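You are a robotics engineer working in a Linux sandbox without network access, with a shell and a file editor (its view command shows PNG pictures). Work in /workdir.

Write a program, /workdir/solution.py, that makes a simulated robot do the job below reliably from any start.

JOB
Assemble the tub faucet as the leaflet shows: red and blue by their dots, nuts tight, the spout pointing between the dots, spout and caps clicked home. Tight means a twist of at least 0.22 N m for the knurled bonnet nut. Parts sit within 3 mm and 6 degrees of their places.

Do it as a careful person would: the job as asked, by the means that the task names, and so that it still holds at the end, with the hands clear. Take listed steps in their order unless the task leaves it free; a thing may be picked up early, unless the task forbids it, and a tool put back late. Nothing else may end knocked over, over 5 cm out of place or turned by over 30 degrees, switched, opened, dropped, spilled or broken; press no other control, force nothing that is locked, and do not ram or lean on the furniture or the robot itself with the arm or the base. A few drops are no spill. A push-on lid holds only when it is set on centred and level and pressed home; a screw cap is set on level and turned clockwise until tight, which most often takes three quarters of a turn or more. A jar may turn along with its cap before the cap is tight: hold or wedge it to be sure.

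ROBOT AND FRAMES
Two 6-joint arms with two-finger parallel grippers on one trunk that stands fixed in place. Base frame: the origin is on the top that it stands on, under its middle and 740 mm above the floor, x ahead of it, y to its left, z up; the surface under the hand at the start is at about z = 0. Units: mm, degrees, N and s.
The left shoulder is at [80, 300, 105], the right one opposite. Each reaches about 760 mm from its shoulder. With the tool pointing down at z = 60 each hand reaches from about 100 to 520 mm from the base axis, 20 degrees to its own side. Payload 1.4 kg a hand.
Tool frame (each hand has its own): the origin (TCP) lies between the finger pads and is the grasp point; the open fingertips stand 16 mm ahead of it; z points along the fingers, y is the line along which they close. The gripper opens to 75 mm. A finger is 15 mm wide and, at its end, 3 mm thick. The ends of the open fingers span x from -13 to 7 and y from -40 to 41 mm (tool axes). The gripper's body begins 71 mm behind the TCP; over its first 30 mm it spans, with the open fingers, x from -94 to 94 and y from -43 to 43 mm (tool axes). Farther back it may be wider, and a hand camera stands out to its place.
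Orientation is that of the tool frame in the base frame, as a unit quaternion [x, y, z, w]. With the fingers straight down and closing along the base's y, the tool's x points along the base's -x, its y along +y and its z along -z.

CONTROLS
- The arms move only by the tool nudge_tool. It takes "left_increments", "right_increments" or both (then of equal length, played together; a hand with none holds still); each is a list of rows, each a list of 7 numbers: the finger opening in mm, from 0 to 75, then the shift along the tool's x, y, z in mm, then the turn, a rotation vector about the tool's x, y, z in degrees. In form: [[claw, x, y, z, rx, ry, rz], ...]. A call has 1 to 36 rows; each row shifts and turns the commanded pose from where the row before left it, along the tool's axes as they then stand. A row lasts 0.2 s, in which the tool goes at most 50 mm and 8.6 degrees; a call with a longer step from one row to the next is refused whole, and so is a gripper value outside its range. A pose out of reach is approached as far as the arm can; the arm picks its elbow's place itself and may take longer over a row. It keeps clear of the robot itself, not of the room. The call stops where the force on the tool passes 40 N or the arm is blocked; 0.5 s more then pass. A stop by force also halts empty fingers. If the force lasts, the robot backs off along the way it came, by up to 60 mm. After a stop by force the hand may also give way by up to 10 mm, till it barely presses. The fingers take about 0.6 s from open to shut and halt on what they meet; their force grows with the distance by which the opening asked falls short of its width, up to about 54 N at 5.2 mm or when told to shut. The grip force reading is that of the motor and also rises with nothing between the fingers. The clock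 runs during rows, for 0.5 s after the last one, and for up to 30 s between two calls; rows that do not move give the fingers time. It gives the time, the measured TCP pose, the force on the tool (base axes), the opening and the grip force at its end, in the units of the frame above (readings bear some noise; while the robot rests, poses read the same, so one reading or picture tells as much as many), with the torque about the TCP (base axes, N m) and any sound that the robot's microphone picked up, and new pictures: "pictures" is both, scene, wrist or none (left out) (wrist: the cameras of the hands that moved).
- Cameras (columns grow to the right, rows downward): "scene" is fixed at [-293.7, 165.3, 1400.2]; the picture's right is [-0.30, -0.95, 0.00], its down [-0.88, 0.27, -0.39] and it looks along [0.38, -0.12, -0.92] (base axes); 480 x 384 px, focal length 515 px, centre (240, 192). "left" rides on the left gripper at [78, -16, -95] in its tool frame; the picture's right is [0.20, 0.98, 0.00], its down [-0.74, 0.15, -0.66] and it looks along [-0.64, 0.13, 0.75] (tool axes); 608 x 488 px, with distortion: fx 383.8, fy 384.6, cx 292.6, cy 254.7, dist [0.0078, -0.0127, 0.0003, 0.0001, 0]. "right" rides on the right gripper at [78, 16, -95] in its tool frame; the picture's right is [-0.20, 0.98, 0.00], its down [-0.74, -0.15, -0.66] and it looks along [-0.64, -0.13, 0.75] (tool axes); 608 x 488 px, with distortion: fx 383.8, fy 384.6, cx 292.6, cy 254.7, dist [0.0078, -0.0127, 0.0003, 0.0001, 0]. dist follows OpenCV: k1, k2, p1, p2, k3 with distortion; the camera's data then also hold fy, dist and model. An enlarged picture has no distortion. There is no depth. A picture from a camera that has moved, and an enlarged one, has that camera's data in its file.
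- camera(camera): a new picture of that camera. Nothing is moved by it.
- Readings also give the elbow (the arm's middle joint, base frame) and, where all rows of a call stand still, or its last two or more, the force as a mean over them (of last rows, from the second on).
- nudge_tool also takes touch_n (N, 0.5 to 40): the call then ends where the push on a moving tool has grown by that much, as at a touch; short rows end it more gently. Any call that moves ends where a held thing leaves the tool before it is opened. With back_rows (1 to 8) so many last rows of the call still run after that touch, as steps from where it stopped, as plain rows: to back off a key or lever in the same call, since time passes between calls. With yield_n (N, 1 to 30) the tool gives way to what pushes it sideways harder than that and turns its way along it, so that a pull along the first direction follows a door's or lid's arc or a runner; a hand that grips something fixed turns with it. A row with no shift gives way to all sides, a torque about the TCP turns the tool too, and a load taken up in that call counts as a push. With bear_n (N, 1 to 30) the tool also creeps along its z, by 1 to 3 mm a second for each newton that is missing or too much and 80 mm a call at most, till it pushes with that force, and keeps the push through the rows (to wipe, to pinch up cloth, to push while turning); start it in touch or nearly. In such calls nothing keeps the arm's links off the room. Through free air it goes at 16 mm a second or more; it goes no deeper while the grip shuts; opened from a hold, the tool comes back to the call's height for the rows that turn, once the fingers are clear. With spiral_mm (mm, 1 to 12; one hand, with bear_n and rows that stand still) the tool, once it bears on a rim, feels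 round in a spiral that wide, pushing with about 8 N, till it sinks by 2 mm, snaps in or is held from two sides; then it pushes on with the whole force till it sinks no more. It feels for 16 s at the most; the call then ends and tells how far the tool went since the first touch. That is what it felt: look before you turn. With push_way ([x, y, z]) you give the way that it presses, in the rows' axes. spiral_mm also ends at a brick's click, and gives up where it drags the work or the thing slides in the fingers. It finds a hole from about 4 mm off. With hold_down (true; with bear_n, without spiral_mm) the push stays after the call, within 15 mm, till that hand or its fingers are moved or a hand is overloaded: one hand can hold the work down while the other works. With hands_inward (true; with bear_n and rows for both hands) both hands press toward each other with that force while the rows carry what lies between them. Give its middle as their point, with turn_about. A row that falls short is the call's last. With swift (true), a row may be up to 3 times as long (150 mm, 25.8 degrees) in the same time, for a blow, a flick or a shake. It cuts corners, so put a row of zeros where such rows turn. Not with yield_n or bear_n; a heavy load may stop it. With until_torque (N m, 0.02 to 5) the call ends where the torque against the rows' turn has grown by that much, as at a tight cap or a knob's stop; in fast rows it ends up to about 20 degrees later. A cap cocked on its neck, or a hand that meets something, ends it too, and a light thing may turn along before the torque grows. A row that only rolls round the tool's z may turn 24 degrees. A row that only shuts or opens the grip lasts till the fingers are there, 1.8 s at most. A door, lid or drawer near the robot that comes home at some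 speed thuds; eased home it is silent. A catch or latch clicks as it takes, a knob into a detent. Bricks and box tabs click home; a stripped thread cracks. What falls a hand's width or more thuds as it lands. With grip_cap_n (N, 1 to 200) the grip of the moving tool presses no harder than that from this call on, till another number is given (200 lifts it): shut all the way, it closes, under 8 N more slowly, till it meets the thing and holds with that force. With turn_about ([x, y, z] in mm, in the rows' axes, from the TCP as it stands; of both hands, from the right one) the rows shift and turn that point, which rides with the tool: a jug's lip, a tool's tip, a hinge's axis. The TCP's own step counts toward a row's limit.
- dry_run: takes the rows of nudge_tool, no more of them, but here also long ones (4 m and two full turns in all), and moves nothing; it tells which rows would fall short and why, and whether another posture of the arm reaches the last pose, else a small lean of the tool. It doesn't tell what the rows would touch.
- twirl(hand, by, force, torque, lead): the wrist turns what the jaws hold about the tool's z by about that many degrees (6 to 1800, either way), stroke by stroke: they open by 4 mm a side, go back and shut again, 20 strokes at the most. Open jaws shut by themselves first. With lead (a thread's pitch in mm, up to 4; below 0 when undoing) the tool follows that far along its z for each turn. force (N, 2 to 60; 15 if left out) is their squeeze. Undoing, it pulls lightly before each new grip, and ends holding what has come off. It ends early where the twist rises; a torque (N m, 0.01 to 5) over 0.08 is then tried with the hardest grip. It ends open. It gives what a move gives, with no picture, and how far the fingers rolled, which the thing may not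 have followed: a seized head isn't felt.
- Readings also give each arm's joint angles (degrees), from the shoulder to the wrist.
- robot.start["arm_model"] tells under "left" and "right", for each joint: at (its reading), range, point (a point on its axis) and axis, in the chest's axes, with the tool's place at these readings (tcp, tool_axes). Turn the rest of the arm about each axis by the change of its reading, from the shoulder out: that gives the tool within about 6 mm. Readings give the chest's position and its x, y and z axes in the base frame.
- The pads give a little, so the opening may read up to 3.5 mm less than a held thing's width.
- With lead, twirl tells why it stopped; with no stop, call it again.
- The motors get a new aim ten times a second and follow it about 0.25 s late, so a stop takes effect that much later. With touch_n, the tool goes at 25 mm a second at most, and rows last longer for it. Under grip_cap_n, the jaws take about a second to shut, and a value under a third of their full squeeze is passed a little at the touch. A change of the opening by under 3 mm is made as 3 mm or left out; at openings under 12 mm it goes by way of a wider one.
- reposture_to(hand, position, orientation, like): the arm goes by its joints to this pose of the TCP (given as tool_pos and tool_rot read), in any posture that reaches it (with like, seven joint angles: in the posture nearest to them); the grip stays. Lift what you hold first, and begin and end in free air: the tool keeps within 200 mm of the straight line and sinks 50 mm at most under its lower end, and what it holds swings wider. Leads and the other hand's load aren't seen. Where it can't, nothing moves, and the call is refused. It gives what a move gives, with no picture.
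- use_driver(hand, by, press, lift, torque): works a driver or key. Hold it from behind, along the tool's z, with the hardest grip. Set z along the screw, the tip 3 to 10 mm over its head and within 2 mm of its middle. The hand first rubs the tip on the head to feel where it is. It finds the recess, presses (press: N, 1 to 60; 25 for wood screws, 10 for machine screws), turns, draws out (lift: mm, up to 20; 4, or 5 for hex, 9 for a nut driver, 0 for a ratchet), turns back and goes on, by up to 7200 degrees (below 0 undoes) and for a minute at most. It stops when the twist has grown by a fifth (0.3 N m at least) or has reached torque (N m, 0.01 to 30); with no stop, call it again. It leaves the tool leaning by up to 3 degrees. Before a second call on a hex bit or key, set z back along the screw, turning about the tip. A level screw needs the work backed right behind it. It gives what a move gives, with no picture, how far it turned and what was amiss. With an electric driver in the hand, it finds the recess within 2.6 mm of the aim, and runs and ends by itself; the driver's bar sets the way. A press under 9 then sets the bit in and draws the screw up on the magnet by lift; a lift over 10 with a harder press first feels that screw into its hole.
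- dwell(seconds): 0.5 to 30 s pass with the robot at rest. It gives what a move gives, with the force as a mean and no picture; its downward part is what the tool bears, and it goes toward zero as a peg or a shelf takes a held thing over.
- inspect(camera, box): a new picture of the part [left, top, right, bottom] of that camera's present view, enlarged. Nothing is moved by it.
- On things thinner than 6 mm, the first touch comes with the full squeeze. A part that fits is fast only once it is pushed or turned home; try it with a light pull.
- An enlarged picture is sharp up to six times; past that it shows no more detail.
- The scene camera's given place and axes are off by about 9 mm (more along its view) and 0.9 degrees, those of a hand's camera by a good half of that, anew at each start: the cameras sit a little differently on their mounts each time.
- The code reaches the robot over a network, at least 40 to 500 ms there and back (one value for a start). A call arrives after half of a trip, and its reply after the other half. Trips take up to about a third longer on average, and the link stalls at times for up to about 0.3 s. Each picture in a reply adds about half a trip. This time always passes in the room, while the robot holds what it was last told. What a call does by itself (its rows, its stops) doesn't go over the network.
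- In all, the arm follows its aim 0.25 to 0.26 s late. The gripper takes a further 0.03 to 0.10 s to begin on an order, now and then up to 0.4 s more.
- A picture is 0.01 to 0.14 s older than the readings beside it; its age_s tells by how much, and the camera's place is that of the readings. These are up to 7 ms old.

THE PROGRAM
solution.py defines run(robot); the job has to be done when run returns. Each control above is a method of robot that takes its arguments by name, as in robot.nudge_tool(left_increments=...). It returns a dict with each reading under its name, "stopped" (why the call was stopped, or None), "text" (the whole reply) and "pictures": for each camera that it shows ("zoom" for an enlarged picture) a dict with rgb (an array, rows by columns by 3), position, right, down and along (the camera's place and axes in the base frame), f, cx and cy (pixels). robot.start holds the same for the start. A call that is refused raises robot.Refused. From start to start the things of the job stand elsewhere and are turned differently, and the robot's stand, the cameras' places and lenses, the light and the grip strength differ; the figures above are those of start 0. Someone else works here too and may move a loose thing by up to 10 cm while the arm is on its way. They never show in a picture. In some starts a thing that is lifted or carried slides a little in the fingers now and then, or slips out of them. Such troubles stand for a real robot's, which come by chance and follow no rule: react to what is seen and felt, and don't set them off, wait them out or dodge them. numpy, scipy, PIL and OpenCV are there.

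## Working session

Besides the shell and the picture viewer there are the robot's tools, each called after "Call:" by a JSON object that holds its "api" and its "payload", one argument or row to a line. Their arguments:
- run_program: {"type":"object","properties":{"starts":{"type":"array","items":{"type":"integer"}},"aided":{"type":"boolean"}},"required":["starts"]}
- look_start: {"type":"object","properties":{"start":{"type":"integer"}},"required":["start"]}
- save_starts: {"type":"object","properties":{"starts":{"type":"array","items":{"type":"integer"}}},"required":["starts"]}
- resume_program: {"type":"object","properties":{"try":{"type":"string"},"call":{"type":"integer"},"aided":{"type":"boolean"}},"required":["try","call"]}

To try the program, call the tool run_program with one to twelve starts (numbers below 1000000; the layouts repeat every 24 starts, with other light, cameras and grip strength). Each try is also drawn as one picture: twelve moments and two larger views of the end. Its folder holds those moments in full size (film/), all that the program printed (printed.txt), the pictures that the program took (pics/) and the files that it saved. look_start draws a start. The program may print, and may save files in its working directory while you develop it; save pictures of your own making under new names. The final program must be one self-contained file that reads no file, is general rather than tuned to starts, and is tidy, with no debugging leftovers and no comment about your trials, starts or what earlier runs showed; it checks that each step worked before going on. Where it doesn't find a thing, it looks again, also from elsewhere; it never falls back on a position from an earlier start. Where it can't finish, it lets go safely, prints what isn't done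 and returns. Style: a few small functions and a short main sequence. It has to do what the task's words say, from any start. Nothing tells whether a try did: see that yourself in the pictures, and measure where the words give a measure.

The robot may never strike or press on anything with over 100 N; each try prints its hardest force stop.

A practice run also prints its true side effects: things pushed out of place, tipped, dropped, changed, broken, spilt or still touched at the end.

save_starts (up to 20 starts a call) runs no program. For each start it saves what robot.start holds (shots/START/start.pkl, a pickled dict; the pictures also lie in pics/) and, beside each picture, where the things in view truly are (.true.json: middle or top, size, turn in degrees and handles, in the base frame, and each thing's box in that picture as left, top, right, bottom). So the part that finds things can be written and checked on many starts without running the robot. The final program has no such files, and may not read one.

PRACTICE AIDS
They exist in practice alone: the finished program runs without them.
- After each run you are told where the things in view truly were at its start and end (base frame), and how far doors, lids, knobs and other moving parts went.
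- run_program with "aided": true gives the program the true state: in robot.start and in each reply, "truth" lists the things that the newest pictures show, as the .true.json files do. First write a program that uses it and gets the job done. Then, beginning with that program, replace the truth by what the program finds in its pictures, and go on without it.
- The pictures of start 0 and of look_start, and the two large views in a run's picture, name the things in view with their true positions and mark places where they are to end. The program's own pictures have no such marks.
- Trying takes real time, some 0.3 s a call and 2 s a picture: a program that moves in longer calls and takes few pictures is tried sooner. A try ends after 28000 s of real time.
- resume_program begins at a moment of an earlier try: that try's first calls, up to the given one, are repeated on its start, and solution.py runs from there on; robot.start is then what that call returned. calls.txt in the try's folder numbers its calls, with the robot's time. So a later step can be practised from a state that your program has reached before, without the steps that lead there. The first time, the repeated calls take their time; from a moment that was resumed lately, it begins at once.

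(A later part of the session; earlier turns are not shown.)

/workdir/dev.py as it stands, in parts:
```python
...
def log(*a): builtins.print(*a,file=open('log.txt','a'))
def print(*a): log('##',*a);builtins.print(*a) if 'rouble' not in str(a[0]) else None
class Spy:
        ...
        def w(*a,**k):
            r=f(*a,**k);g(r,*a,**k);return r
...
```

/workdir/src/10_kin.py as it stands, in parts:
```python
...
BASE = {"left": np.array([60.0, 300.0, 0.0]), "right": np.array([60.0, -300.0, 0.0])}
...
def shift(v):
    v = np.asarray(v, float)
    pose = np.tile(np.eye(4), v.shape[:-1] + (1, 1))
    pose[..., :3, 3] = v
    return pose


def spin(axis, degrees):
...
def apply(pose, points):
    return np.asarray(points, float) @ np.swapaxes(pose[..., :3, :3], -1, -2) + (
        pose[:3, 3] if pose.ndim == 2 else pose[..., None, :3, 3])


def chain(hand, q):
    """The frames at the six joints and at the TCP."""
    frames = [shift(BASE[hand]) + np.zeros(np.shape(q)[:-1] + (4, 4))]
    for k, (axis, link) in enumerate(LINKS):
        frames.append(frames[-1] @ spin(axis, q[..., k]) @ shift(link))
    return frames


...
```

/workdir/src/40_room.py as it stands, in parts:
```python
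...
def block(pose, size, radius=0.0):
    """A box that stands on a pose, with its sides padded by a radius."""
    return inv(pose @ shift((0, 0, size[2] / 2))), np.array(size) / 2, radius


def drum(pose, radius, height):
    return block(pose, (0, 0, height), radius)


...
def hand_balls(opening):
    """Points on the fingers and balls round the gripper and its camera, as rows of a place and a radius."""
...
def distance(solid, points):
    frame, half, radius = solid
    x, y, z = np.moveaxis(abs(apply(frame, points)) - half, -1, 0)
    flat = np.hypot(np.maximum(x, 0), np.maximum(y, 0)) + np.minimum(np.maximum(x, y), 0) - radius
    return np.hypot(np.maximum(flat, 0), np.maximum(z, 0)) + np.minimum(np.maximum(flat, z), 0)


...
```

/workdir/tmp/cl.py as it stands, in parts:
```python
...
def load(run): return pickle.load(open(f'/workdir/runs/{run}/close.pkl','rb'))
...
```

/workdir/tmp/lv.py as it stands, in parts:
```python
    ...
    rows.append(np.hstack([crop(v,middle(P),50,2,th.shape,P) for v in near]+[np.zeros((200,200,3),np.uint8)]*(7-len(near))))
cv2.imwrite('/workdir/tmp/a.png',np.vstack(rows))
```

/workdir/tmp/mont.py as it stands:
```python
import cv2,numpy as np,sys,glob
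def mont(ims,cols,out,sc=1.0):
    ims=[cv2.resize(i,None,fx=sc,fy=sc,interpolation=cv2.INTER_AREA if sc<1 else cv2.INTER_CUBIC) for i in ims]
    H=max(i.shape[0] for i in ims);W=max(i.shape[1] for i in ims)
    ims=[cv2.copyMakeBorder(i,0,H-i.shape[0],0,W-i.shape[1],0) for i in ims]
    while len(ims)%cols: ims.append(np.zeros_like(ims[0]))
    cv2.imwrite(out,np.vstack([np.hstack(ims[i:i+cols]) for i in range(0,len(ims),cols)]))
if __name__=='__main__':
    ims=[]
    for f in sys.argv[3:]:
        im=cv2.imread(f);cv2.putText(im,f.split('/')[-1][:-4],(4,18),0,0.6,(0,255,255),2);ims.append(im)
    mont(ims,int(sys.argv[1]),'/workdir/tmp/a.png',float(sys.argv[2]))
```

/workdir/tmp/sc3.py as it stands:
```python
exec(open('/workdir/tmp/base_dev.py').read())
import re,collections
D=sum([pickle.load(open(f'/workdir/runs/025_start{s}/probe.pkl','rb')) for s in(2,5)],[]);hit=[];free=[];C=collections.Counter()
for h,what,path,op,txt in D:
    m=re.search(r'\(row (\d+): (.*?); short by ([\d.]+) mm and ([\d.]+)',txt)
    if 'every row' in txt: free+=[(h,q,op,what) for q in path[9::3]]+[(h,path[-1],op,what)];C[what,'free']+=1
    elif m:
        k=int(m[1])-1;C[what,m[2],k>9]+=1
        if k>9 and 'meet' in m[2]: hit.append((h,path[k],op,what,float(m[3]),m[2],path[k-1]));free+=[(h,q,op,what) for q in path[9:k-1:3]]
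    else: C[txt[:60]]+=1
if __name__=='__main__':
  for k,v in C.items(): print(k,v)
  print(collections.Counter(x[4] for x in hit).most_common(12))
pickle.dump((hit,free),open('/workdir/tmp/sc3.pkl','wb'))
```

```bash
cd /workdir && cat > tmp/sc4.py <<'EOF'
exec(open('/workdir/tmp/base_dev.py').read())
from scipy.optimize import least_squares
hit,free=pickle.load(open('/workdir/tmp/sc3.pkl','rb'))
def fr(S):
    Q=np.array([x[1] for x in S]);B=np.array([BASE[x[0]] for x in S]);return Q,B,[shift(B-BASE['left'])@f for f in chain('left',Q)]
what=sys.argv[1]
H=[x for x in hit if x[3]==what];Q,B,F=fr(H);y=-np.array([x[4] for x in H]);op=np.array([x[2] for x in H])
def seg(p,a,b): t=np.clip(((p-a)*(b-a)).sum(-1)/((b-a)**2).sum(-1),0,1)[...,None];return norm(p-a-t*(b-a),axis=-1)
C=B if what=='own' else B*0
# greedy: RANSAC over (hand point, body point) pairs with local refinement
R=np.random.default_rng(0);left=np.ones(len(y),bool)
Fr=[x for x in free if x[3]==what];Qf,Bf,Ff=fr(Fr);Cf=Bf if what=='own' else Bf*0
def dist(v,F,C,link,mode):
    p=(F[link][:,:3,:3]@v[:3])+F[link][:,:3,3]
    if mode==0: return norm(p-C-v[3:6],axis=1)-v[6]
    if mode==1: return norm((p-C-v[3:6])[:,:2],axis=1)-v[6]+1e-3*v[5]
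    if mode==2: return norm(p-(F[1][:,:3,:3]@v[3:6]+F[1][:,:3,3]),axis=1)-v[6]
    if mode==3: return norm(p-(F[2][:,:3,:3]@v[3:6]+F[2][:,:3,3]),axis=1)-v[6]
for it in range(9):
    res=[]
    for t in range(70):
        link=R.choice([6,6,6,6,3,4]);mode=R.choice([0,0,1,2,3] if what=='own' else [0,0,1])
        v=np.r_[R.uniform(-90,90),R.uniform(-30,30),R.uniform(-160,10),0,0,R.uniform(0,150) if mode<2 else R.uniform(-100,30) if mode==2 else R.uniform(-260,-100),0]
        d=dist(v,F,C,link,mode);v[6]=np.percentile((d-y)[left],10)
        for sc in(12,5,2,1):
            f=lambda v:np.r_[(dist(v,F,C,link,mode)-y)[left],v[3:5]*.05,v[:3]*.003]
            g=lambda v:(lambda r:np.r_[np.where(r[:-5]>0,sc*np.tanh(r[:-5]/sc),r[:-5]*2),r[-5:]]-np.r_[np.zeros(len(r))])(f(v))
            v=least_squares(g,v,max_nfev=12).x
        r=dist(v,F,C,link,mode)-y;bad=(dist(v,Ff,Cf,link,mode)<-4).sum()
        res.append(((abs(r[left])<1.5).sum()-2*(r<-4).sum()-bad*.3,link,mode,v,bad))
    s,link,mode,v,bad=max(res,key=lambda t:t[0]);r=dist(v,F,C,link,mode)-y;new=left&(r<2.5);left&=~new
    print(link,mode,v.round(),'n',new.sum(),'bad',bad,(r<-4).sum(),'left',left.sum(),flush=True)
    if left.sum()<15: break
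EOF
(timeout 550 python3 tmp/sc4.py own > tmp/o1 2>&1 &  timeout 550 python3 tmp/sc4.py trunk > tmp/o2 2>&1; wait); cat tmp/o1 tmp/o2
```

```text
3 1 [    279.    1179.     -44.      -0.      -0. 3596276.    4779.] n 339 bad 0 0 left 464
6 3 [ -44.   -2. -114.   82.   -4. -239.   56.] n 30 bad 2 3 left 434
6 2 [ -24.   -3. -152.   95.    5.   46.   30.] n 16 bad 11 0 left 418
6 1 [      -8.       42.      -25.       -4.        1. 66306450.    66381.] n 11 bad 0 0 left 407
4 0 [-33. 219.  44.  -3.   6.  68. 264.] n 7 bad 0 0 left 400
6 2 [-30.   3. -59.  27.  -6.   1.  80.] n 20 bad 4 9 left 380
6 1 [       25.        28.      -163.         1.         1. -24120577.    -24085.] n 10 bad 2 2 left 370
6 2 [ 34.  -4.   2.  38.   3. -21.  25.] n 10 bad 29 5 left 360
4 0 [   4. 1240.  103.   -2.    1.   96. 1251.] n 82 bad 142 2 left 278
3 0 [  60.   -6. -241.   55.  275.  101.  268.] n 68 bad 49 0 left 249
3 0 [  61.  -11. -243.   58. -276.  114.  256.] n 69 bad 14 0 left 180
6 0 [-4. 35. -6. -1. -1. 25. 71.] n 12 bad 3 1 left 168
6 0 [-18.   2. -33. -13.  -1. 115.  85.] n 11 bad 11 1 left 157
4 1 [     -64.       -8.     -119.        8.      -21. 19342424.    19371.] n 6 bad 6 0 left 151
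6 1 [     -68.       33.     -109.        3.      -12. 26930542.    26962.] n 8 bad 1 1 left 143
6 1 [      45.       -2.     -178.      -23.       -7. 19152423.    19193.] n 8 bad 5 2 left 135
6 1 [     -61.      -48.      -45.       -0.        5. 24341958.    24384.] n 10 bad 7 3 left 125
4 0 [ -27.   40. -143.   -0.    0. -207.  458.] n 0 bad 0 0 left 125
```

```bash
cd /workdir && cat tmp/plot.py; cat > tmp/sc5.py <<'EOF'
exec(open('/workdir/tmp/base_dev.py').read())
hit,free=pickle.load(open('/workdir/tmp/sc3.pkl','rb'))
def fr(S):
    Q=np.array([x[1] for x in S]);B=np.array([BASE[x[0]] for x in S]);return Q,B,[shift(B-BASE['left'])@f for f in chain('left',Q)]
im=np.full((900,1350,3),255,np.uint8)
def panel(k,X,Y,x0,x1,y0,y1,col,t):
    ox,oy=k%3*450,k//3*450
    for x,y in zip(X,Y): cv2.circle(im,(int(ox+(x-x0)/(x1-x0)*440),int(oy+440-(y-y0)/(y1-y0)*440)),1 if col[0] else 2,col,-1)
    cv2.putText(im,f'{t} x{x0}..{x1} y{y0}..{y1}',(ox+5,oy+14),0,.45,(0,0,0));cv2.rectangle(im,(ox,oy),(ox+440,oy+440),(0,0,0))
for S,col in((free,(200,200,120)),(hit,(0,0,220))):
    Q,B,F=fr([x for x in S if x[3]=='own'])
    panel(0,Q[:,1],Q[:,2],-70,70,80,180,col,'J2 J3')
    for k,z in((1,-166),(2,-100),(3,-40)):
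        p=apply(F[6],[(-44,0,z)])[:,0]-B;panel(k,norm(p[:,:2],axis=1),p[:,2],0,300,0,300,col,f'r,z of {z}')
    Q,B,F=fr([x for x in S if x[3]=='trunk'])
    for k,z in((4,-100),(5,-30)):
        p=apply(F[6],[(-30,0,z)])[:,0];panel(k,norm(p[:,:2],axis=1),p[:,2],0,300,0,300,col,f'trunk r,z of {z}')
cv2.imwrite('/workdir/tmp/a.png',im)
EOF
python3 tmp/sc5.py
```

```text
import cv2,numpy as np
COL=[(200,0,0),(0,150,0),(0,0,220),(200,120,0),(150,0,150),(0,140,200),(90,90,90)]
def panel(lines,xr,yr,title='',size=260):
    im=np.full((size,size,3),255,np.uint8)
    P=lambda x,y:(int((x-xr[0])/(xr[1]-xr[0])*size),int(size-(y-yr[0])/(yr[1]-yr[0])*size))
    for x in range(int(xr[0]),int(xr[1])+1): cv2.line(im,P(x,yr[0]),P(x,yr[1]),(225,)*3 if x else (120,)*3)
    for y in range(int(yr[0]),int(yr[1])+1): cv2.line(im,P(xr[0],y),P(xr[1],y),(225,)*3 if y else (120,)*3)
    for k,(x,y) in enumerate(lines): cv2.polylines(im,[np.array([P(a,b) for a,b in zip(x,y)])],False,COL[k%7],1,cv2.LINE_AA)
    cv2.putText(im,title,(4,14),0,.5,(0,0,0),1);cv2.rectangle(im,(0,0),(size-1,size-1),(0,0,0));return im
```

View /workdir/tmp/a.png

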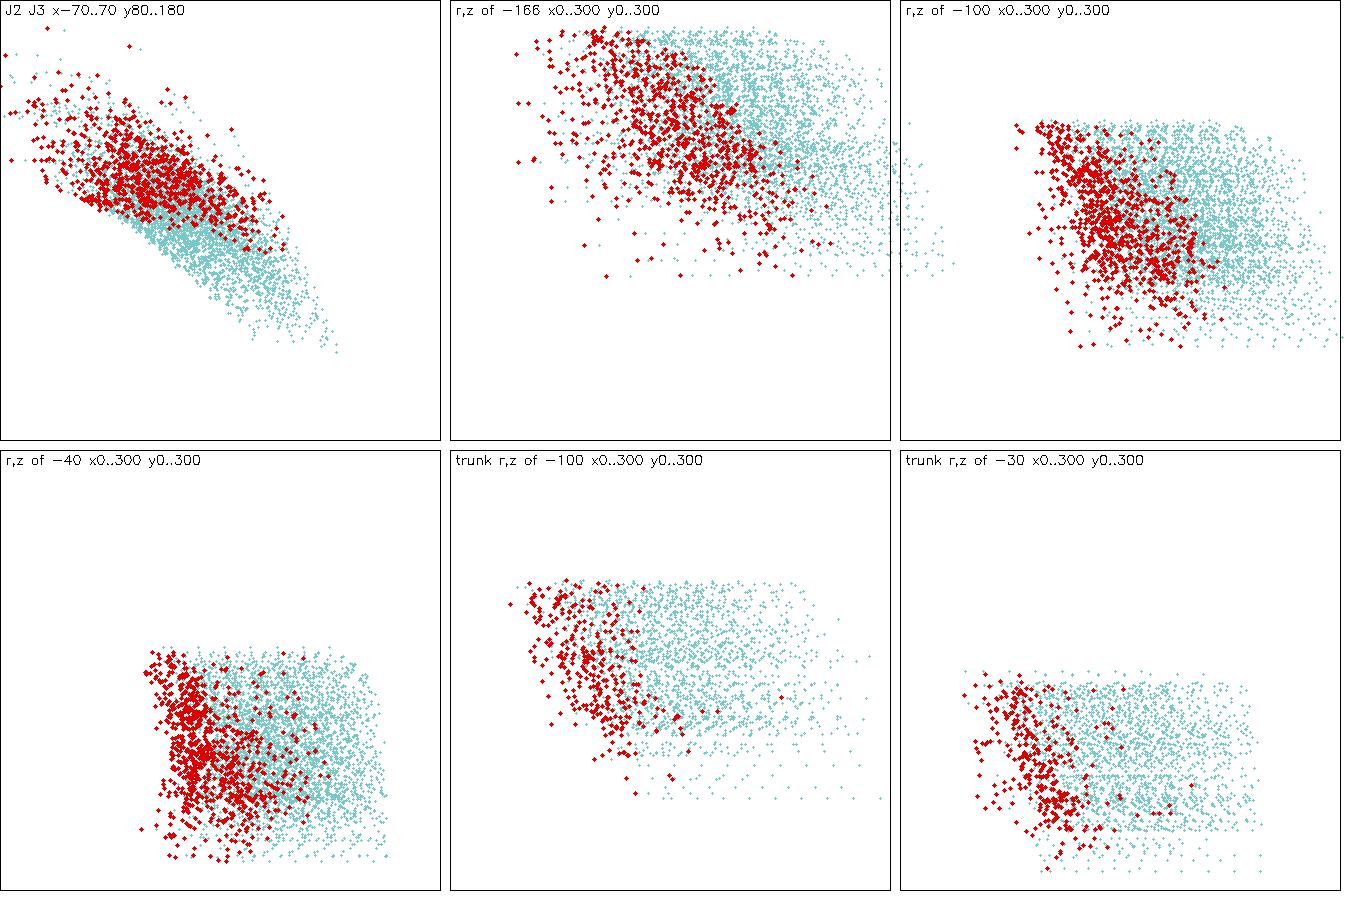

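```bash
cd /workdir && cat > tmp/sc4.py <<'EOF'
exec(open('/workdir/tmp/base_dev.py').read())
from scipy.optimize import minimize
hit,free=pickle.load(open('/workdir/tmp/sc3.pkl','rb'))
def fr(S):
    Q=np.array([x[1] for x in S]);B=np.array([BASE[x[0]] for x in S]);return Q,B,[shift(B-BASE['left'])@f for f in chain('left',Q)]
what=sys.argv[1]
H=[x for x in hit if x[3]==what];Q,B,F=fr(H);y=-np.array([x[4] for x in H]);op=np.array([x[2] for x in H]);sg=np.sign(B[:,1])
def seg(p,a,b): t=np.clip(((p-a)*(b-a)).sum(-1)/((b-a)**2).sum(-1),0,1)[...,None];return norm(p-a-t*(b-a),axis=-1)
C=B if what=='own' else B*0
G=np.array(list(itertools.product(range(-100,101,10),range(-60,61,15),range(-190,21,10))),float)
P=np.einsum('nij,gj->gni',F[6][:,:3,:3],G)+F[6][:,:3,3]
bod={('axis',x,z):(C+[x,0,-50],C+[x,0,z]) for x in((0,) if what=='own' else (-20,0,20)) for z in(0,20,40,60,80,100,130,300)}
if what=='own':
    bod.update({('sh',x,z):(apply(F[1],[(x,-.1,z)])[:,0],apply(F[1],[(x,.1,z)])[:,0]) for x in(-20,0,20) for z in(-40,-20,0,20)});bod['upper']=(F[1][:,:3,3],F[2][:,:3,3])
    bod.update({('plate',w):(C+[0,-w,10],C+[0,w,10]) for w in(50,80,110,300)})
else: bod['pole']=(C+[0,0,100],C+[-200,0,700])
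Dm={k:(seg(P,*ab)-y).astype(np.float32) for k,ab in bod.items()};left=np.ones(len(y),bool)
for it in range(10):
    res=[]
    for k,d in Dm.items():
        lo=np.partition(d,3,axis=1)[:,3];n=(d[:,left]<lo[:,None]+6).sum(1);g=n.argmax();res.append((n[g],k,g,lo[g]))
    res.sort(key=lambda t:-t[0]);n,k,g,lo=res[0];left&=~(Dm[k][g]<lo+7)
    print(n,k,G[g],round(lo),'left',left.sum(),'| next',res[1][0],res[1][1],G[res[1][2]],round(res[1][3]),flush=True)
EOF
(timeout 550 python3 tmp/sc4.py own > tmp/o1 2>&1 &  timeout 550 python3 tmp/sc4.py trunk > tmp/o2 2>&1; wait); cat tmp/o1 tmp/o2
```

```text
61 ('sh', 0, 0) [-10.  45. -60.] 66 left 730 | next 58 ('sh', 20, 0) [-30. -15. -60.] 76
58 ('sh', 20, 0) [-30. -15. -60.] 76 left 668 | next 57 ('axis', 0, 100) [ 10. -60. -50.] 63
43 upper [ 10. -60. -60.] 47 left 621 | next 41 ('sh', 0, 0) [ 10. -60. -50.] 46
39 ('sh', 20, 0) [-80.   0. -70.] 90 left 569 | next 37 upper [-70.  30. -70.] 83
37 ('sh', 20, 0) [-10.  30. -20.] 49 left 526 | next 37 upper [  0.  45. -20.] 53
30 ('sh', 0, 0) [ 10. -45.   0.] 47 left 495 | next 30 upper [ 10. -45.   0.] 47
23 ('sh', 20, 20) [ 70.   0. -70.] 31 left 468 | next 23 ('plate', 80) [-10. -45. -40.] 69
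22 ('plate', 80) [-10. -45. -40.] 69 left 444 | next 21 ('plate', 50) [-20.  45. -10.] 70
21 ('plate', 80) [-30.  30. -10.] 64 left 420 | next 20 ('plate', 50) [-20.  45. -10.] 70
19 ('sh', 20, 0) [60. 45.  0.] 29 left 399 | next 19 upper [ 90.  30. -40.] 16
31 ('axis', 0, 80) [-20. -15. -30.] 72 left 282 | next 29 ('axis', 0, 100) [-50. -30. -60.] 62
27 ('axis', 0, 40) [10. 45.  0.] 51 left 250 | next 25 ('axis', 0, 60) [-10.  30. -20.] 66
25 pole [-60.  30. -60.] 51 left 222 | next 22 ('axis', -20, 130) [-60.  30. -60.] 61
20 ('axis', -20, 0) [-70.  30. -50.] 110 left 201 | next 20 ('axis', 0, 20) [-60. -45. -40.] 79
20 ('axis', 0, 20) [-60. -45. -40.] 79 left 181 | next 18 ('axis', 0, 40) [-70. -45. -60.] 74
17 ('axis', -20, 300) [100.  15. -90.] 22 left 163 | next 17 ('axis', 0, 300) [  60.  -15. -180.] 26
17 pole [-70. -45. -50.] 39 left 146 | next 15 ('axis', 0, 100) [-70. -45. -70.] 50
15 ('axis', 20, 130) [  50.  -45. -100.] 35 left 130 | next 13 ('axis', -20, 100) [10.  0.  0.] 69
12 ('axis', -20, 100) [10.  0.  0.] 69 left 118 | next 12 ('axis', -20, 130) [10.  0.  0.] 69
11 ('axis', 20, 20) [-20.  15. -70.] 105 left 107 | next 11 ('axis', 20, 40) [  0. -45. -30.] 52
```

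```bash
cd /workdir && cat > tmp/sc6.py <<'EOF'
exec(open('/workdir/tmp/base_dev.py').read())
from scipy.optimize import least_squares
hit,free=pickle.load(open('/workdir/tmp/sc3.pkl','rb'))
def fr(S):
    Q=np.array([x[1] for x in S]);B=np.array([BASE[x[0]] for x in S]);F=[shift(B-BASE['left'])@f for f in chain('left',Q)]
    HB={o:hand_balls(o) for o in(30.,45.,75.)};balls=np.array([HB[x[2]] for x in S]);return Q,B,F,balls
def seg(p,a,b): a,b=a[:,None],b[:,None];t=np.clip(((p-a)*(b-a)).sum(-1)/((b-a)**2).sum(-1),0,1)[...,None];return norm(p-a-t*(b-a),axis=-1)
def model(v,D,what,parts=False):
    Q,B,F,balls=D;balls=balls.copy();balls[:,-1]=v[:4];balls[:,-1,1]*=np.sign(B[:,1]);balls[:,-5:-3,3]=v[4];balls[:,:25,3]=v[5];balls[:,-3:-1,3]=v[6]
    P=np.einsum('nij,ngj->ngi',F[6][:,:3,:3],balls[...,:3])+F[6][:,None,:3,3];w=v[7:];O=B*0
    if what=='own':
        d=[distance(drum(np.eye(4),w[0],w[1]),P-B[:,None])-w[2],seg(P,apply(F[1],[(w[3],-w[4],w[5])])[:,0],apply(F[1],[(w[3],w[4],w[5])])[:,0])-w[6],
           seg(P,F[1][:,:3,3],F[2][:,:3,3])-w[7],distance(block(shift((w[11],0,0)),(w[8],w[9],w[10])),P-B[:,None])-w[2]]
    else:
        d=[distance(block(shift((w[0],0,0)),w[1:4]),P)-w[4],seg(P,O+[w[5],0,0],O+[w[6],0,400])-w[7],distance(drum(shift((w[8],0,0)),w[9],w[10]),P)-w[4]]
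    d=np.array(d)-balls[...,3]
    return d if parts else d.min((0,2))
what=sys.argv[1];H=[x for x in hit if x[3]==what];D=fr(H);y=-np.array([x[4] for x in H]);Df=fr([x for x in free if x[3]==what][::2])
v0=np.r_[85,-16,-103,30,32,4,16,(45,70,25,0,20,0,65,55,74,204,20,0) if what=='own' else (0,80,80,20,25,0,-50,45,0,30,100)];v=v0
for sc in(15,6,3): v=least_squares(lambda v:np.r_[model(v,D,what)-y,(v-v0)*.03,np.minimum(model(v,Df,what)+3,0)],v,loss='cauchy',f_scale=sc,max_nfev=25).x
r=model(v,D,what)-y;print(v.round());print('res',np.percentile(r,[1,5,25,50,75,95,99]).round(1),'free viol',np.percentile(model(v,Df,what),[0,1,5]).round(1))
d=model(v,D,what,True);k=d.min(2).argmin(0);g=d.min(0).argmin(1);grp=np.digitize(g,[25,len(D[3][0])-5,len(D[3][0])-3,len(D[3][0])-1])
for a in range(len(d)):
    for b,n in enumerate('palm finger housing stick cam'.split()):
        m=(k==a)&(grp==b)
        if m.sum()>2: print(a,n,m.sum(),np.percentile(r[m],[5,50,95]).round())
EOF
(timeout 550 python3 tmp/sc6.py own > tmp/o1 2>&1 &  timeout 550 python3 tmp/sc6.py trunk > tmp/o2 2>&1; wait); cat tmp/o1 tmp/o2
```

```text
[  91.  -22. -123.   13.    9.    3.    5.   45.   70.  -46.   60.   50.   -0.    8.   44.  204.  356.  103.   12.]
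res [-7.5 -3.6 -0.9  0.8  2.9  6.6 10.6] free viol [-14.1  -6.6  -5.3]
1 palm 68 [-3.  1.  7.]
1 finger 211 [-3.  1.  6.]
1 stick 3 [-1.  1. 10.]
1 cam 5 [-11.   2.  14.]
2 finger 59 [-4. -0.  3.]
2 cam 158 [-7.  0.  8.]
3 palm 18 [-3. -1.  3.]
3 finger 279 [-2.  1.  5.]
[  83.  -16. -112.   15.    1.    0.   25.   -0.   80.   80.   20.  -59.   39. -107.   21.  -42.  215.  126.]
res [-8.4 -4.2 -0.2  1.4  3.5 10.8 18.4] free viol [-11.9  -4.2  -4.1]
1 palm 9 [-1.  1.  2.]
1 finger 81 [-7.  1. 17.]
1 stick 6 [-9. -0.  2.]
1 cam 38 [-2.  0.  3.]
2 palm 12 [-1.  1.  6.]
2 finger 168 [-1.  2.  7.]
```

```bash
cd /workdir && cat > tmp/sc6.py <<'EOF'
exec(open('/workdir/tmp/base_dev.py').read())
from scipy.optimize import least_squares
hit,free=pickle.load(open('/workdir/tmp/sc3.pkl','rb'))
def fr(S):
    Q=np.array([x[1] for x in S]);B=np.array([BASE[x[0]] for x in S]);F=[shift(B-BASE['left'])@f for f in chain('left',Q)]
    HB={o:hand_balls(o) for o in(30.,45.,75.)};balls=np.array([HB[x[2]] for x in S]);return Q,B,F,balls
def model(v,D,parts=False):
    Q,B,F,balls=D;balls=balls.copy();balls[:,-1]=v[:4];balls[:,-1,1]*=np.sign(B[:,1]);balls[:,-3:-1,3]=v[4];balls[:,-2,1]=-8*np.sign(B[:,1])
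    P=np.einsum('nij,ngj->ngi',F[6][:,:3,:3],balls[...,:3])+F[6][:,None,:3,3];w=v[5:]
    def dd(S): return distance((np.linalg.inv(S[0]) if 0 else S[0],S[1],S[2]),P)
    d=[dd(drum(F[1]@spin(0,90)@shift((0,0,-w[1]/2)),w[0],w[1])),dd(drum(F[2]@shift((0,0,-264)),w[2],264)),
       np.minimum(*[dd(block(shift(b+[w[7],0,0]),w[3:6],w[6])) for b in BASE.values()]),
       dd(drum(shift((w[8],0,0)),w[9],w[10])),dd(drum(shift((w[11],0,0))@spin(1,-w[12]),w[13],900))]
    d=np.array(d)-balls[...,3]
    return d if parts else d.min((0,2))
H=[x for x in hit if x[3]!='other'];D=fr(H);y=-np.array([x[4] for x in H]);Df=fr([x for x in free if x[3]!='other'][::3])
v0=np.r_[85,-16,-103,28,16, 62,110,40, 74,204,45,22,0, 0,70,60, 0,12,40];v=v0
for sc in(15,6,3): v=least_squares(lambda v:np.r_[model(v,D)-y,(v-v0)*.05,np.minimum(model(v,Df)+3,0)],v,loss='cauchy',f_scale=sc,max_nfev=15).x
r=model(v,D)-y;print(v.round());print('res',np.percentile(r,[1,5,25,50,75,95,99]).round(1),'free viol',np.percentile(model(v,Df),[0,1,5]).round(1))
d=model(v,D,True);k=d.min(2).argmin(0);g=d.min(0).argmin(1);grp=np.digitize(g,[25,len(D[3][0])-5,len(D[3][0])-3,len(D[3][0])-1])
for a in range(len(d)):
    for b,n in enumerate('palm finger housing stick cam'.split()):
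        m=(k==a)&(grp==b)
        if m.sum()>2: print(a,n,m.sum(),np.percentile(r[m],[5,50,95]).round())
O=[x for x in hit if x[3]=='other'];print((model(v,fr(O))+[x[4] for x in O]).round(),[x[5][-4:] for x in O])
EOF
timeout 550 python3 tmp/sc6.py
```

```text
[  79.  -19. -117.   18.   25.   71.   14.   45.   81.  232.   59.   -2.    5.   -5.   60.   65.   42.   21.   21.]
res [-13.7  -8.8  -2.5   0.5   3.9  12.7  18.9] free viol [-13.4  -6.4  -2.4]
0 palm 128 [-4.  1. 12.]
0 finger 193 [-3.  1.  6.]
0 housing 19 [-16.  -4.   7.]
0 stick 36 [-5.  1. 11.]
0 cam 53 [-17.  -2.   6.]
1 finger 29 [-3.  1. 12.]
1 stick 10 [-12.  -3.  13.]
1 cam 114 [-6.  0.  7.]
2 palm 3 [2. 4. 7.]
2 finger 220 [-10.   0.  12.]
3 palm 5 [-0. 13. 15.]
3 finger 132 [-9.  0. 14.]
4 palm 31 [-6. -2. 31.]
4 finger 91 [-8.  1. 18.]
4 stick 6 [-8.  1.  2.]
4 cam 46 [-5.  1.  6.]
[  2. -12.   9.  -8.  19.  -2.  39.  -5.  11.  -3.  16.  -6.  12.  34.  40.   3.  24.   0.  20.  -3.  19.  18.  12.  12.  47.  23.  29.  42.  -8.] ['body', 'body', 'body', 'body', 'body', 'body', ' arm', 'body', ' arm', 'body', ' arm', 'body', ' arm', ' arm', ' arm', ' arm', ' arm', 'body', ' arm', 'body', 'body', 'body', ' arm', ' arm', ' arm', ' arm', ' arm', ' arm', 'body']
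```

```bash
cd /workdir && python3 - <<'EOF'
s=open('tmp/sc6.py').read()
a=s.index('    d=[dd(');b=s.index('    d=np.array(d)')
s=s[:a]+'''    d=[dd(block(F[1]@shift((w[0],0,-105)),w[1:4],abs(w[4]))),dd(block(F[2]@shift((w[5],0,-264)),(abs(w[6]),abs(w[7]),264),abs(w[8]))),
       np.minimum(*[dd(block(shift(b+[w[9],0,0]),w[10:13],abs(w[13]))) for b in BASE.values()]),
       dd(block(shift((w[14],0,0)),abs(w[15:18]),abs(w[18]))),dd(block(shift((w[19],0,0))@spin(1,-w[20]),(abs(w[21]),abs(w[22]),900),abs(w[23])))]
'''+s[b:]
s=s.replace("v0=np.r_[85,-16,-103,28,16, 62,110,40, 74,204,45,22,0, 0,70,60, 0,12,40]","v0=np.r_[88,-20,-115,18,10, 10,100,100,115,8, 0,10,10,38, 12,90,240,57,10, -10,150,170,67,30, 30,20,10,10,20]").replace('max_nfev=15','max_nfev=30').replace('in(15,6,3)','in(8,3)').replace('(v-v0)*.05','(v-v0)*.1')
open('tmp/sc6.py','w').write(s)
EOF
timeout 570 python3 tmp/sc6.py
```

```text
[  87.  -21. -112.   11.   10.    3.   97.   92.  109.    0.   -3.    8.   12.   46.    6.   87.  241.   53.   -0.  -21.  144.  178.   40.    0.   41.   23.   12.   16.
   19.]
res [-18.5 -13.2  -5.2   0.    5.   12.3  18.1] free viol [-20.6 -11.   -2.4]
0 palm 13 [-6.  0.  9.]
0 finger 348 [-17.  -0.  13.]
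0 cam 18 [-14.  -2.   6.]
1 finger 21 [-7. -2. 14.]
1 cam 165 [-9.  1.  7.]
2 palm 4 [-5. -3.  1.]
2 finger 230 [-12.  -0.  10.]
3 palm 3 [-12.  -1.   6.]
3 finger 82 [-14.   0.  15.]
4 palm 29 [-8. -1. 27.]
4 finger 151 [-9.  1. 15.]
4 cam 45 [-5.  0.  6.]
[  8. -19.   4. -13.  17.  -4.  42.  -8.  11.  -8.  11. -12.  14.  32.  35.   8.  29.   6.  18.  -9.  17.  13.  16.   6.  45.  27.  31.  37. -11.] ['body', 'body', 'body', 'body', 'body', 'body', ' arm', 'body', ' arm', 'body', ' arm', 'body', ' arm', ' arm', ' arm', ' arm', ' arm', 'body', ' arm', 'body', 'body', 'body', ' arm', ' arm', ' arm', ' arm', ' arm', ' arm', 'body']
```

```bash
cd /workdir && python3 - <<'EOF'
s=open('tmp/sc6.py').read()
a=s.index('    Q,B,F,balls=D;');b=s.index('    return d if parts')
s=s[:a]+'''    Q,B,F,balls=D;balls=balls.copy();balls[...,3]=0;balls[:,-1]=v[:4];balls[:,-1,1]*=np.sign(B[:,1])
    P=np.einsum('nij,ngj->ngi',F[6][:,:3,:3],balls[...,:3])+F[6][:,None,:3,3];w=v[4:]
    def dd(S): return distance(S,P)
    d=[norm(P-apply(F[1],[(w[0],0,w[1])]),axis=-1)-w[2],dd(drum(F[2]@shift((0,0,-264)),w[3],264)),
       np.minimum(*[dd(block(shift(b+[w[4],0,0]),w[5:8]))for b in BASE.values()])-w[8],
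       dd(drum(shift((w[9],0,0)),w[10],w[11]))-w[12],dd(drum(shift((w[13],0,0))@spin(1,-w[14]),w[15],900))]
    d=np.array(d)-balls[...,3]
'''+s[b:]
import re
s=re.sub(r"v0=np.r_\[.*?\]","v0=np.r_[91,-22,-123,13, 0,0,72,44, 12,204,356,103,-46, -42,215,126,-59, 39,20,21]",s)
s=s.replace("print(a,n,m.sum(),","print(a,n,m.sum(),sum(H[i][3]=='own' for i in np.flatnonzero(m)),")
open('tmp/sc6.py','w').write(s)
EOF
timeout 570 python3 tmp/sc6.py
```

```text
[  81.  -18. -114.   16.    2.   18.   47.   43.   36.  252.  376.  109.  -49.  -64.  243.  129.  -60.   40.   20.   21.]
res [-11.9  -5.4  -0.7   1.1   3.2   8.   15.7] free viol [-9.8 -5.3 -4.9]
0 finger 189 189 [-12.  -0.  10.]
0 cam 75 75 [-5.  1.  8.]
1 cam 79 79 [-4.  0.  5.]
2 palm 12 12 [-1.  1.  3.]
2 finger 442 440 [-2.  2.  7.]
2 cam 6 4 [-8. -1.  5.]
3 palm 13 1 [-0.  2.  5.]
3 finger 169 1 [-1.  2.  7.]
4 palm 11 0 [-2.  0.  3.]
4 finger 82 0 [-8.  0. 16.]
4 cam 38 0 [-3.  0.  3.]
[ 1.  1.  3. -1.  4.  2.  1.  4.  1.  2.  4.  2.  3. 12. -2.  2. 21.  3. -2.  2.  2.  4. 10.  5.  4. 21. 20.  4.  2.] ['body', 'body', 'body', 'body', 'body', 'body', ' arm', 'body', ' arm', 'body', ' arm', 'body', ' arm', ' arm', ' arm', ' arm', ' arm', 'body', ' arm', 'body', 'body', 'body', ' arm', ' arm', ' arm', ' arm', ' arm', ' arm', 'body']
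```

```bash
cd /workdir && cat > tmp/sc5.py <<'EOF'
exec(open('/workdir/tmp/base_dev.py').read())
exec(open('/workdir/tmp/sc3.py').read().split('\n',1)[1].replace('9::3','9::1').replace('k-1:3','k:1').replace("if __name__=='__main__'","if 0").replace("pickle.dump","print if 1 else "))
S=free;Q=np.array([x[1] for x in S]);B=np.array([BASE[x[0]] for x in S]);F=[shift(B-BASE['left'])@f for f in chain('left',Q)]
HB={o:hand_balls(o)[:-5] for o in(30.,45.,75.)};balls=np.array([HB[x[2]] for x in S])
P=np.einsum('nij,ngj->ngi',F[6][:,:3,:3],balls[...,:3])+F[6][:,None,:3,3]
own=np.array([x[3]=='own' for x in S]);im=np.full((900,1500,3),255,np.uint8)
for r,(pts,t) in enumerate((((P-B[:,None])[own].reshape(-1,3),'own'),(P[~own].reshape(-1,3),'trunk'))):
  for k,(a,b) in enumerate(((0,25),(25,50),(50,75),(75,110),(110,170))):
    p=pts[(pts[:,2]>a)&(pts[:,2]<b)];u=np.c_[p[:,0]+110,p[:,1]+220].astype(int);u=u[(u[:,0]>=0)&(u[:,0]<295)&(u[:,1]>=0)&(u[:,1]<440)]
    ox,oy=k*300,r*450;im[oy+u[:,1],ox+u[:,0]]=(120,60,0)
    for g in range(-200,201,50): cv2.line(im,(ox,oy+220+g),(ox+295,oy+220+g),(0,0,255) if g==0 else (150,200,255))
    for g in range(-100,151,50): cv2.line(im,(ox+110+g,oy),(ox+110+g,oy+440),(0,0,255) if g==0 else (150,200,255))
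    cv2.putText(im,f'{t} z{a}-{b}',(ox+5,oy+14),0,.5,(0,0,0))
cv2.imwrite('/workdir/tmp/a.png',im)
EOF
python3 tmp/sc5.py
```

```text
(no output)
```

View /workdir/tmp/a.png

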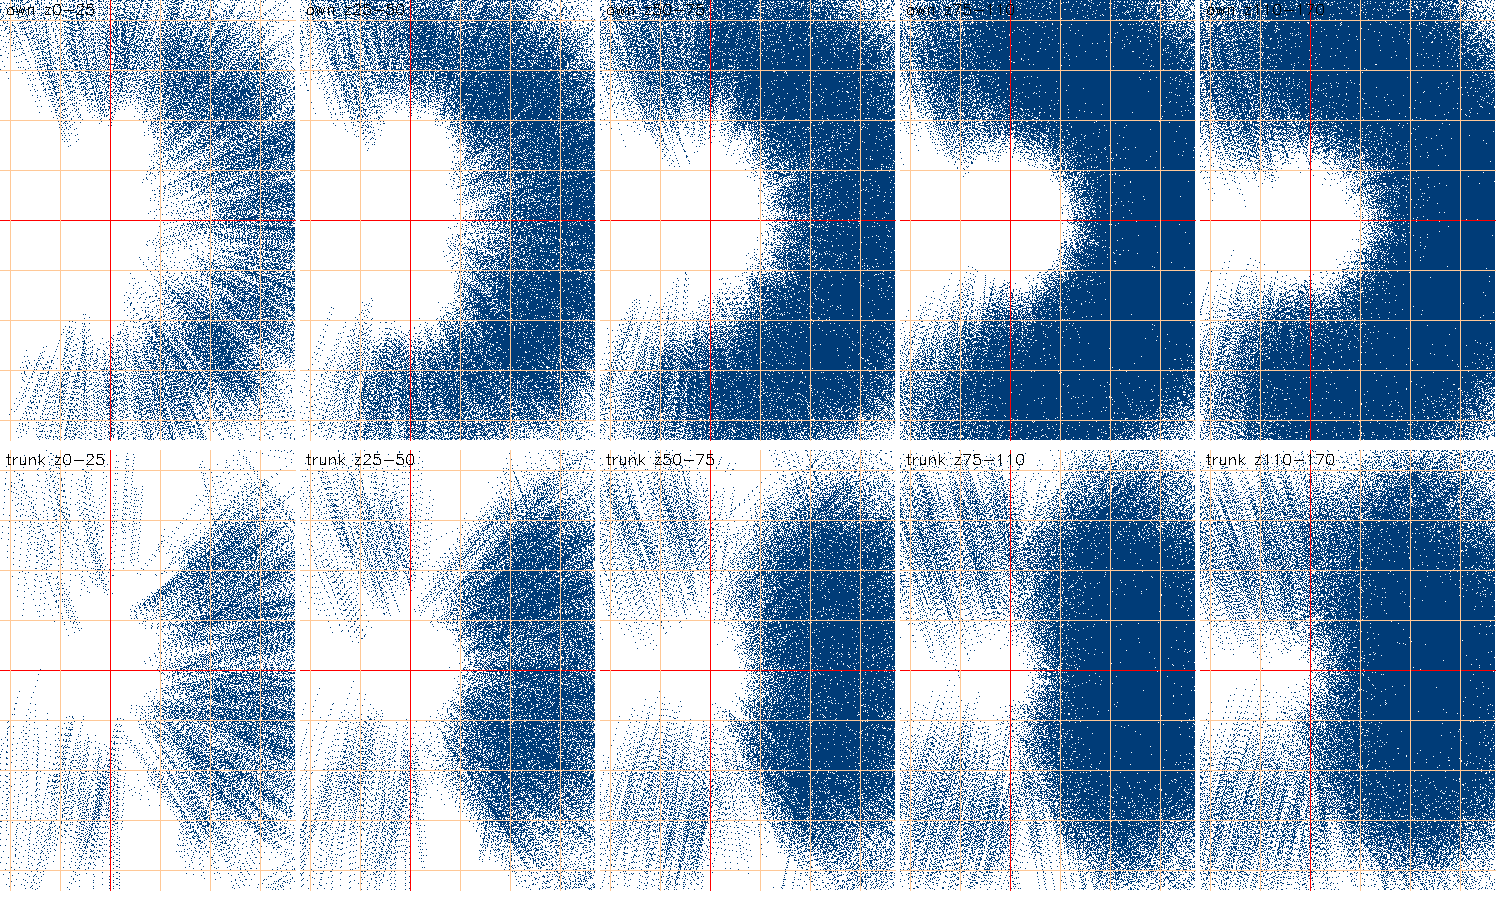

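```bash
cd /workdir && cat > tmp/sc7.py <<'EOF'
exec(open('/workdir/tmp/base_dev.py').read())
from scipy.optimize import least_squares
hit,free=pickle.load(open('/workdir/tmp/sc3.pkl','rb'))
def fr(S):
    Q=np.array([x[1] for x in S]);B=np.array([BASE[x[0]] for x in S]);F=[shift(B-BASE['left'])@f for f in chain('left',Q)]
    return np.array([x[2] for x in S]),B,F,drum(F[2]@shift((0,0,-264)),0,264)
NF,NP=3,3
def model(v,D,soft=0):
    op,B,F,up=D;n=len(op);f=v[:4*NF].reshape(NF,4);p=v[4*NF:4*(NF+NP)].reshape(NP,4);c=v[4*(NF+NP):][:4];w=v[4*(NF+NP)+4:]
    a=np.tile(f,(n,1,1));a[...,1]+=op[:,None]/2;pp=np.tile(p,(n,1,1));cc=np.tile(c,(n,1,1));cc[:,0,1]*=np.sign(B[:,1])
    balls=np.concatenate([a,a*[1,-1,1,1],pp,pp*[1,-1,1,1],cc],1)
    P=np.einsum('nij,ngj->ngi',F[6][:,:3,:3],balls[...,:3])+F[6][:,None,:3,3];R=P*[1,1,1];R[...,1]=abs(R[...,1]);R=R-BASE['left']
    def cap(a,b): a,b=np.array(a,float),np.array(b,float);t=np.clip((R-a)@(b-a)/((b-a)@(b-a)),0,1)[...,None];return norm(R-a-t*(b-a),axis=-1)
    R0=R;d=[norm(P-apply(F[1],[(w[0],0,w[1])]),axis=-1)-w[2],distance(up,P)-w[3],cap((w[4],-w[5],w[6]),(w[4],w[5],w[6]))-w[7],cap((0,0,0),(0,0,w[8]))-w[9]]
    R=P;d+=[cap((w[10],0,-10),(w[10],0,w[11]))-w[12],cap((w[13],0,0),(w[14],0,400))-w[15]]
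    d=np.array(d)-balls[...,3]
    if soft<0: return d
    m=d.min((0,2));return m-soft*np.log(np.exp((m[:,None]-d)/soft).sum((0,2))) if soft else m
H=hit;D=fr(H);y=-np.array([x[4] for x in H]);Df=fr(free[::6]);R=np.random.default_rng(int(sys.argv[1]));t0=time.time()
while time.time()-t0<330:
    v0=np.r_[0,8,0,20, -10,15,-35,25, -50,15,-45,25, -60,20,-70,30, -10,20,-70,30, -44,0,-120,40, 85,-18,-110,22, 0,0,60,44, 0,75,10,42,60,55, 0,40,55,10,-100,35.];v=v0+R.normal(size=len(v0))*5
    for sc,soft in((10,3),(4,1),(2,.2)): v=least_squares(lambda v:np.r_[model(v,D,soft)-y,(v-v0)*.04,np.minimum(model(v,Df)+3,0)],v,loss='cauchy',f_scale=sc,max_nfev=14).x
    r=model(v,D)-y;d=model(v,D,-1);print('res',np.percentile(r,[1,5,25,50,75,95,99]).round(1),'use',np.bincount(d.min(2).argmin(0)),np.bincount(d.min(0).argmin(1)));print(v.round().astype(int).tolist(),flush=True)
EOF
(timeout 560 python3 tmp/sc7.py 1 > tmp/o1 2>&1 &  timeout 560 python3 tmp/sc7.py 2 > tmp/o2 2>&1; wait); cat tmp/o1 tmp/o2 | paste - - | sort -t' ' -k8 | head -8
```

```text
res [-15.4  -8.9  -3.    0.    2.8   8.6  16.1] use [ 31 478 275  51 118 196] [171   8   6 166   3   7 113 147   4 109 145   3 267]	[-2, 13, 3, 14, 28, 22, -32, -14, -39, 1, -40, 23, -71, 38, -64, 34, -10, 41, -58, 31, -63, -37, -208, 27, 84, -19, -116, 20, -17, 2, 55, 44, 5, 82, 40, 33, 144, 44, 0, 24, 54, 42, -116, 17]
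res [-14.6  -8.   -2.4   0.1   2.6   8.7  13.5] use [396  83 275  81 115 199] [180  12  15 177  19  15  96 146   4  92 137   6 250]	[-3, 13, 1, 14, 55, 75, -3, -28, -129, -38, -73, 3, -75, 44, -63, 27, -12, 40, -57, 30, -52, -17, -211, 38, 84, -18, -108, 21, -2, 0, 47, 34, 5, 83, 41, 34, 137, 44, 1, 23, 56, 50, -136, 17]
res [-14.5  -8.   -2.3   0.1   2.8   8.8  18. ] use [412  83 287  53 135 179] [170   8  11 175   8  14  86 173   4  93 156   0 251]	[-1, 15, 7, 11, -43, 13, -33, 10, -83, -31, -71, 17, -76, 47, -62, 24, -12, 36, -56, 33, -75, 13, -142, 16, 84, -18, -108, 21, -3, 0, 49, 35, 7, 81, 39, 34, 139, 43, 0, 24, 55, 46, -127, 17]
res [-14.   -7.9  -2.4   0.1   3.    8.9  17.4] use [407  84 287  57 121 193] [168   9   9 174   2  13 106 156   2 103 147   5 255]	[-1, 15, 5, 9, 28, 21, -30, -18, -43, 1, -33, 16, -73, 39, -63, 28, -12, 39, -57, 28, -49, 0, -142, 36, 83, -18, -108, 19, 0, 0, 48, 37, 6, 82, 40, 37, 138, 46, 0, 21, 59, 48, -131, 19]
res [-13.6  -7.4  -2.3   0.1   2.5   9.3  16.7] use [413  84 280  58 119 195] [162  23  13 169  18  10  98 155   4  94 147   3 253]	[-4, 12, 1, 15, 28, 38, -5, -17, -104, -30, -71, 0, -75, 45, -63, 26, -11, 40, -58, 30, -43, 7, -205, 34, 83, -18, -108, 22, 0, 1, 45, 34, 5, 84, 41, 33, 137, 43, 0, 22, 56, 50, -133, 16]
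res [-14.7  -8.2  -2.5   0.1   2.6   8.3  15.2] use [414  84 289  48 122 192] [168  11   6 171  12   5  82 173  15  86 157  11 252]	[-1, 15, 7, 11, -46, 0, -40, 23, -107, 25, -112, 3, -76, 46, -62, 25, -12, 37, -56, 33, -126, -15, -99, 2, 83, -18, -108, 21, -3, 0, 48, 35, 7, 81, 39, 34, 142, 41, 0, 22, 56, 49, -132, 17]
res [-14.6  -8.1  -2.5   0.1   2.7   8.6  17.8] use [414  83 285  53 121 193] [168   5  15 174   6  15  85 176   3  92 159   0 251]	[-1, 15, 7, 10, -45, 19, -29, 0, -63, -22, -79, 37, -76, 46, -62, 23, -12, 37, -56, 32, -80, 20, -133, 14, 84, -18, -108, 20, -3, 0, 50, 36, 7, 81, 39, 35, 139, 44, 0, 22, 57, 48, -132, 18]
res [-14.7  -8.2  -2.3   0.1   2.8   8.5  16.8] use [408  84 288  55 114 200] [173  12  14 177   4  10  95 155   6  92 154   5 252]	[-2, 15, 7, 11, 23, 17, -33, -8, -105, -30, -70, -1, -75, 45, -62, 25, -13, 37, -57, 33, -65, -23, -232, 40, 84, -19, -108, 21, -2, 0, 48, 34, 7, 81, 39, 34, 138, 43, 0, 21, 56, 49, -134, 17]
```

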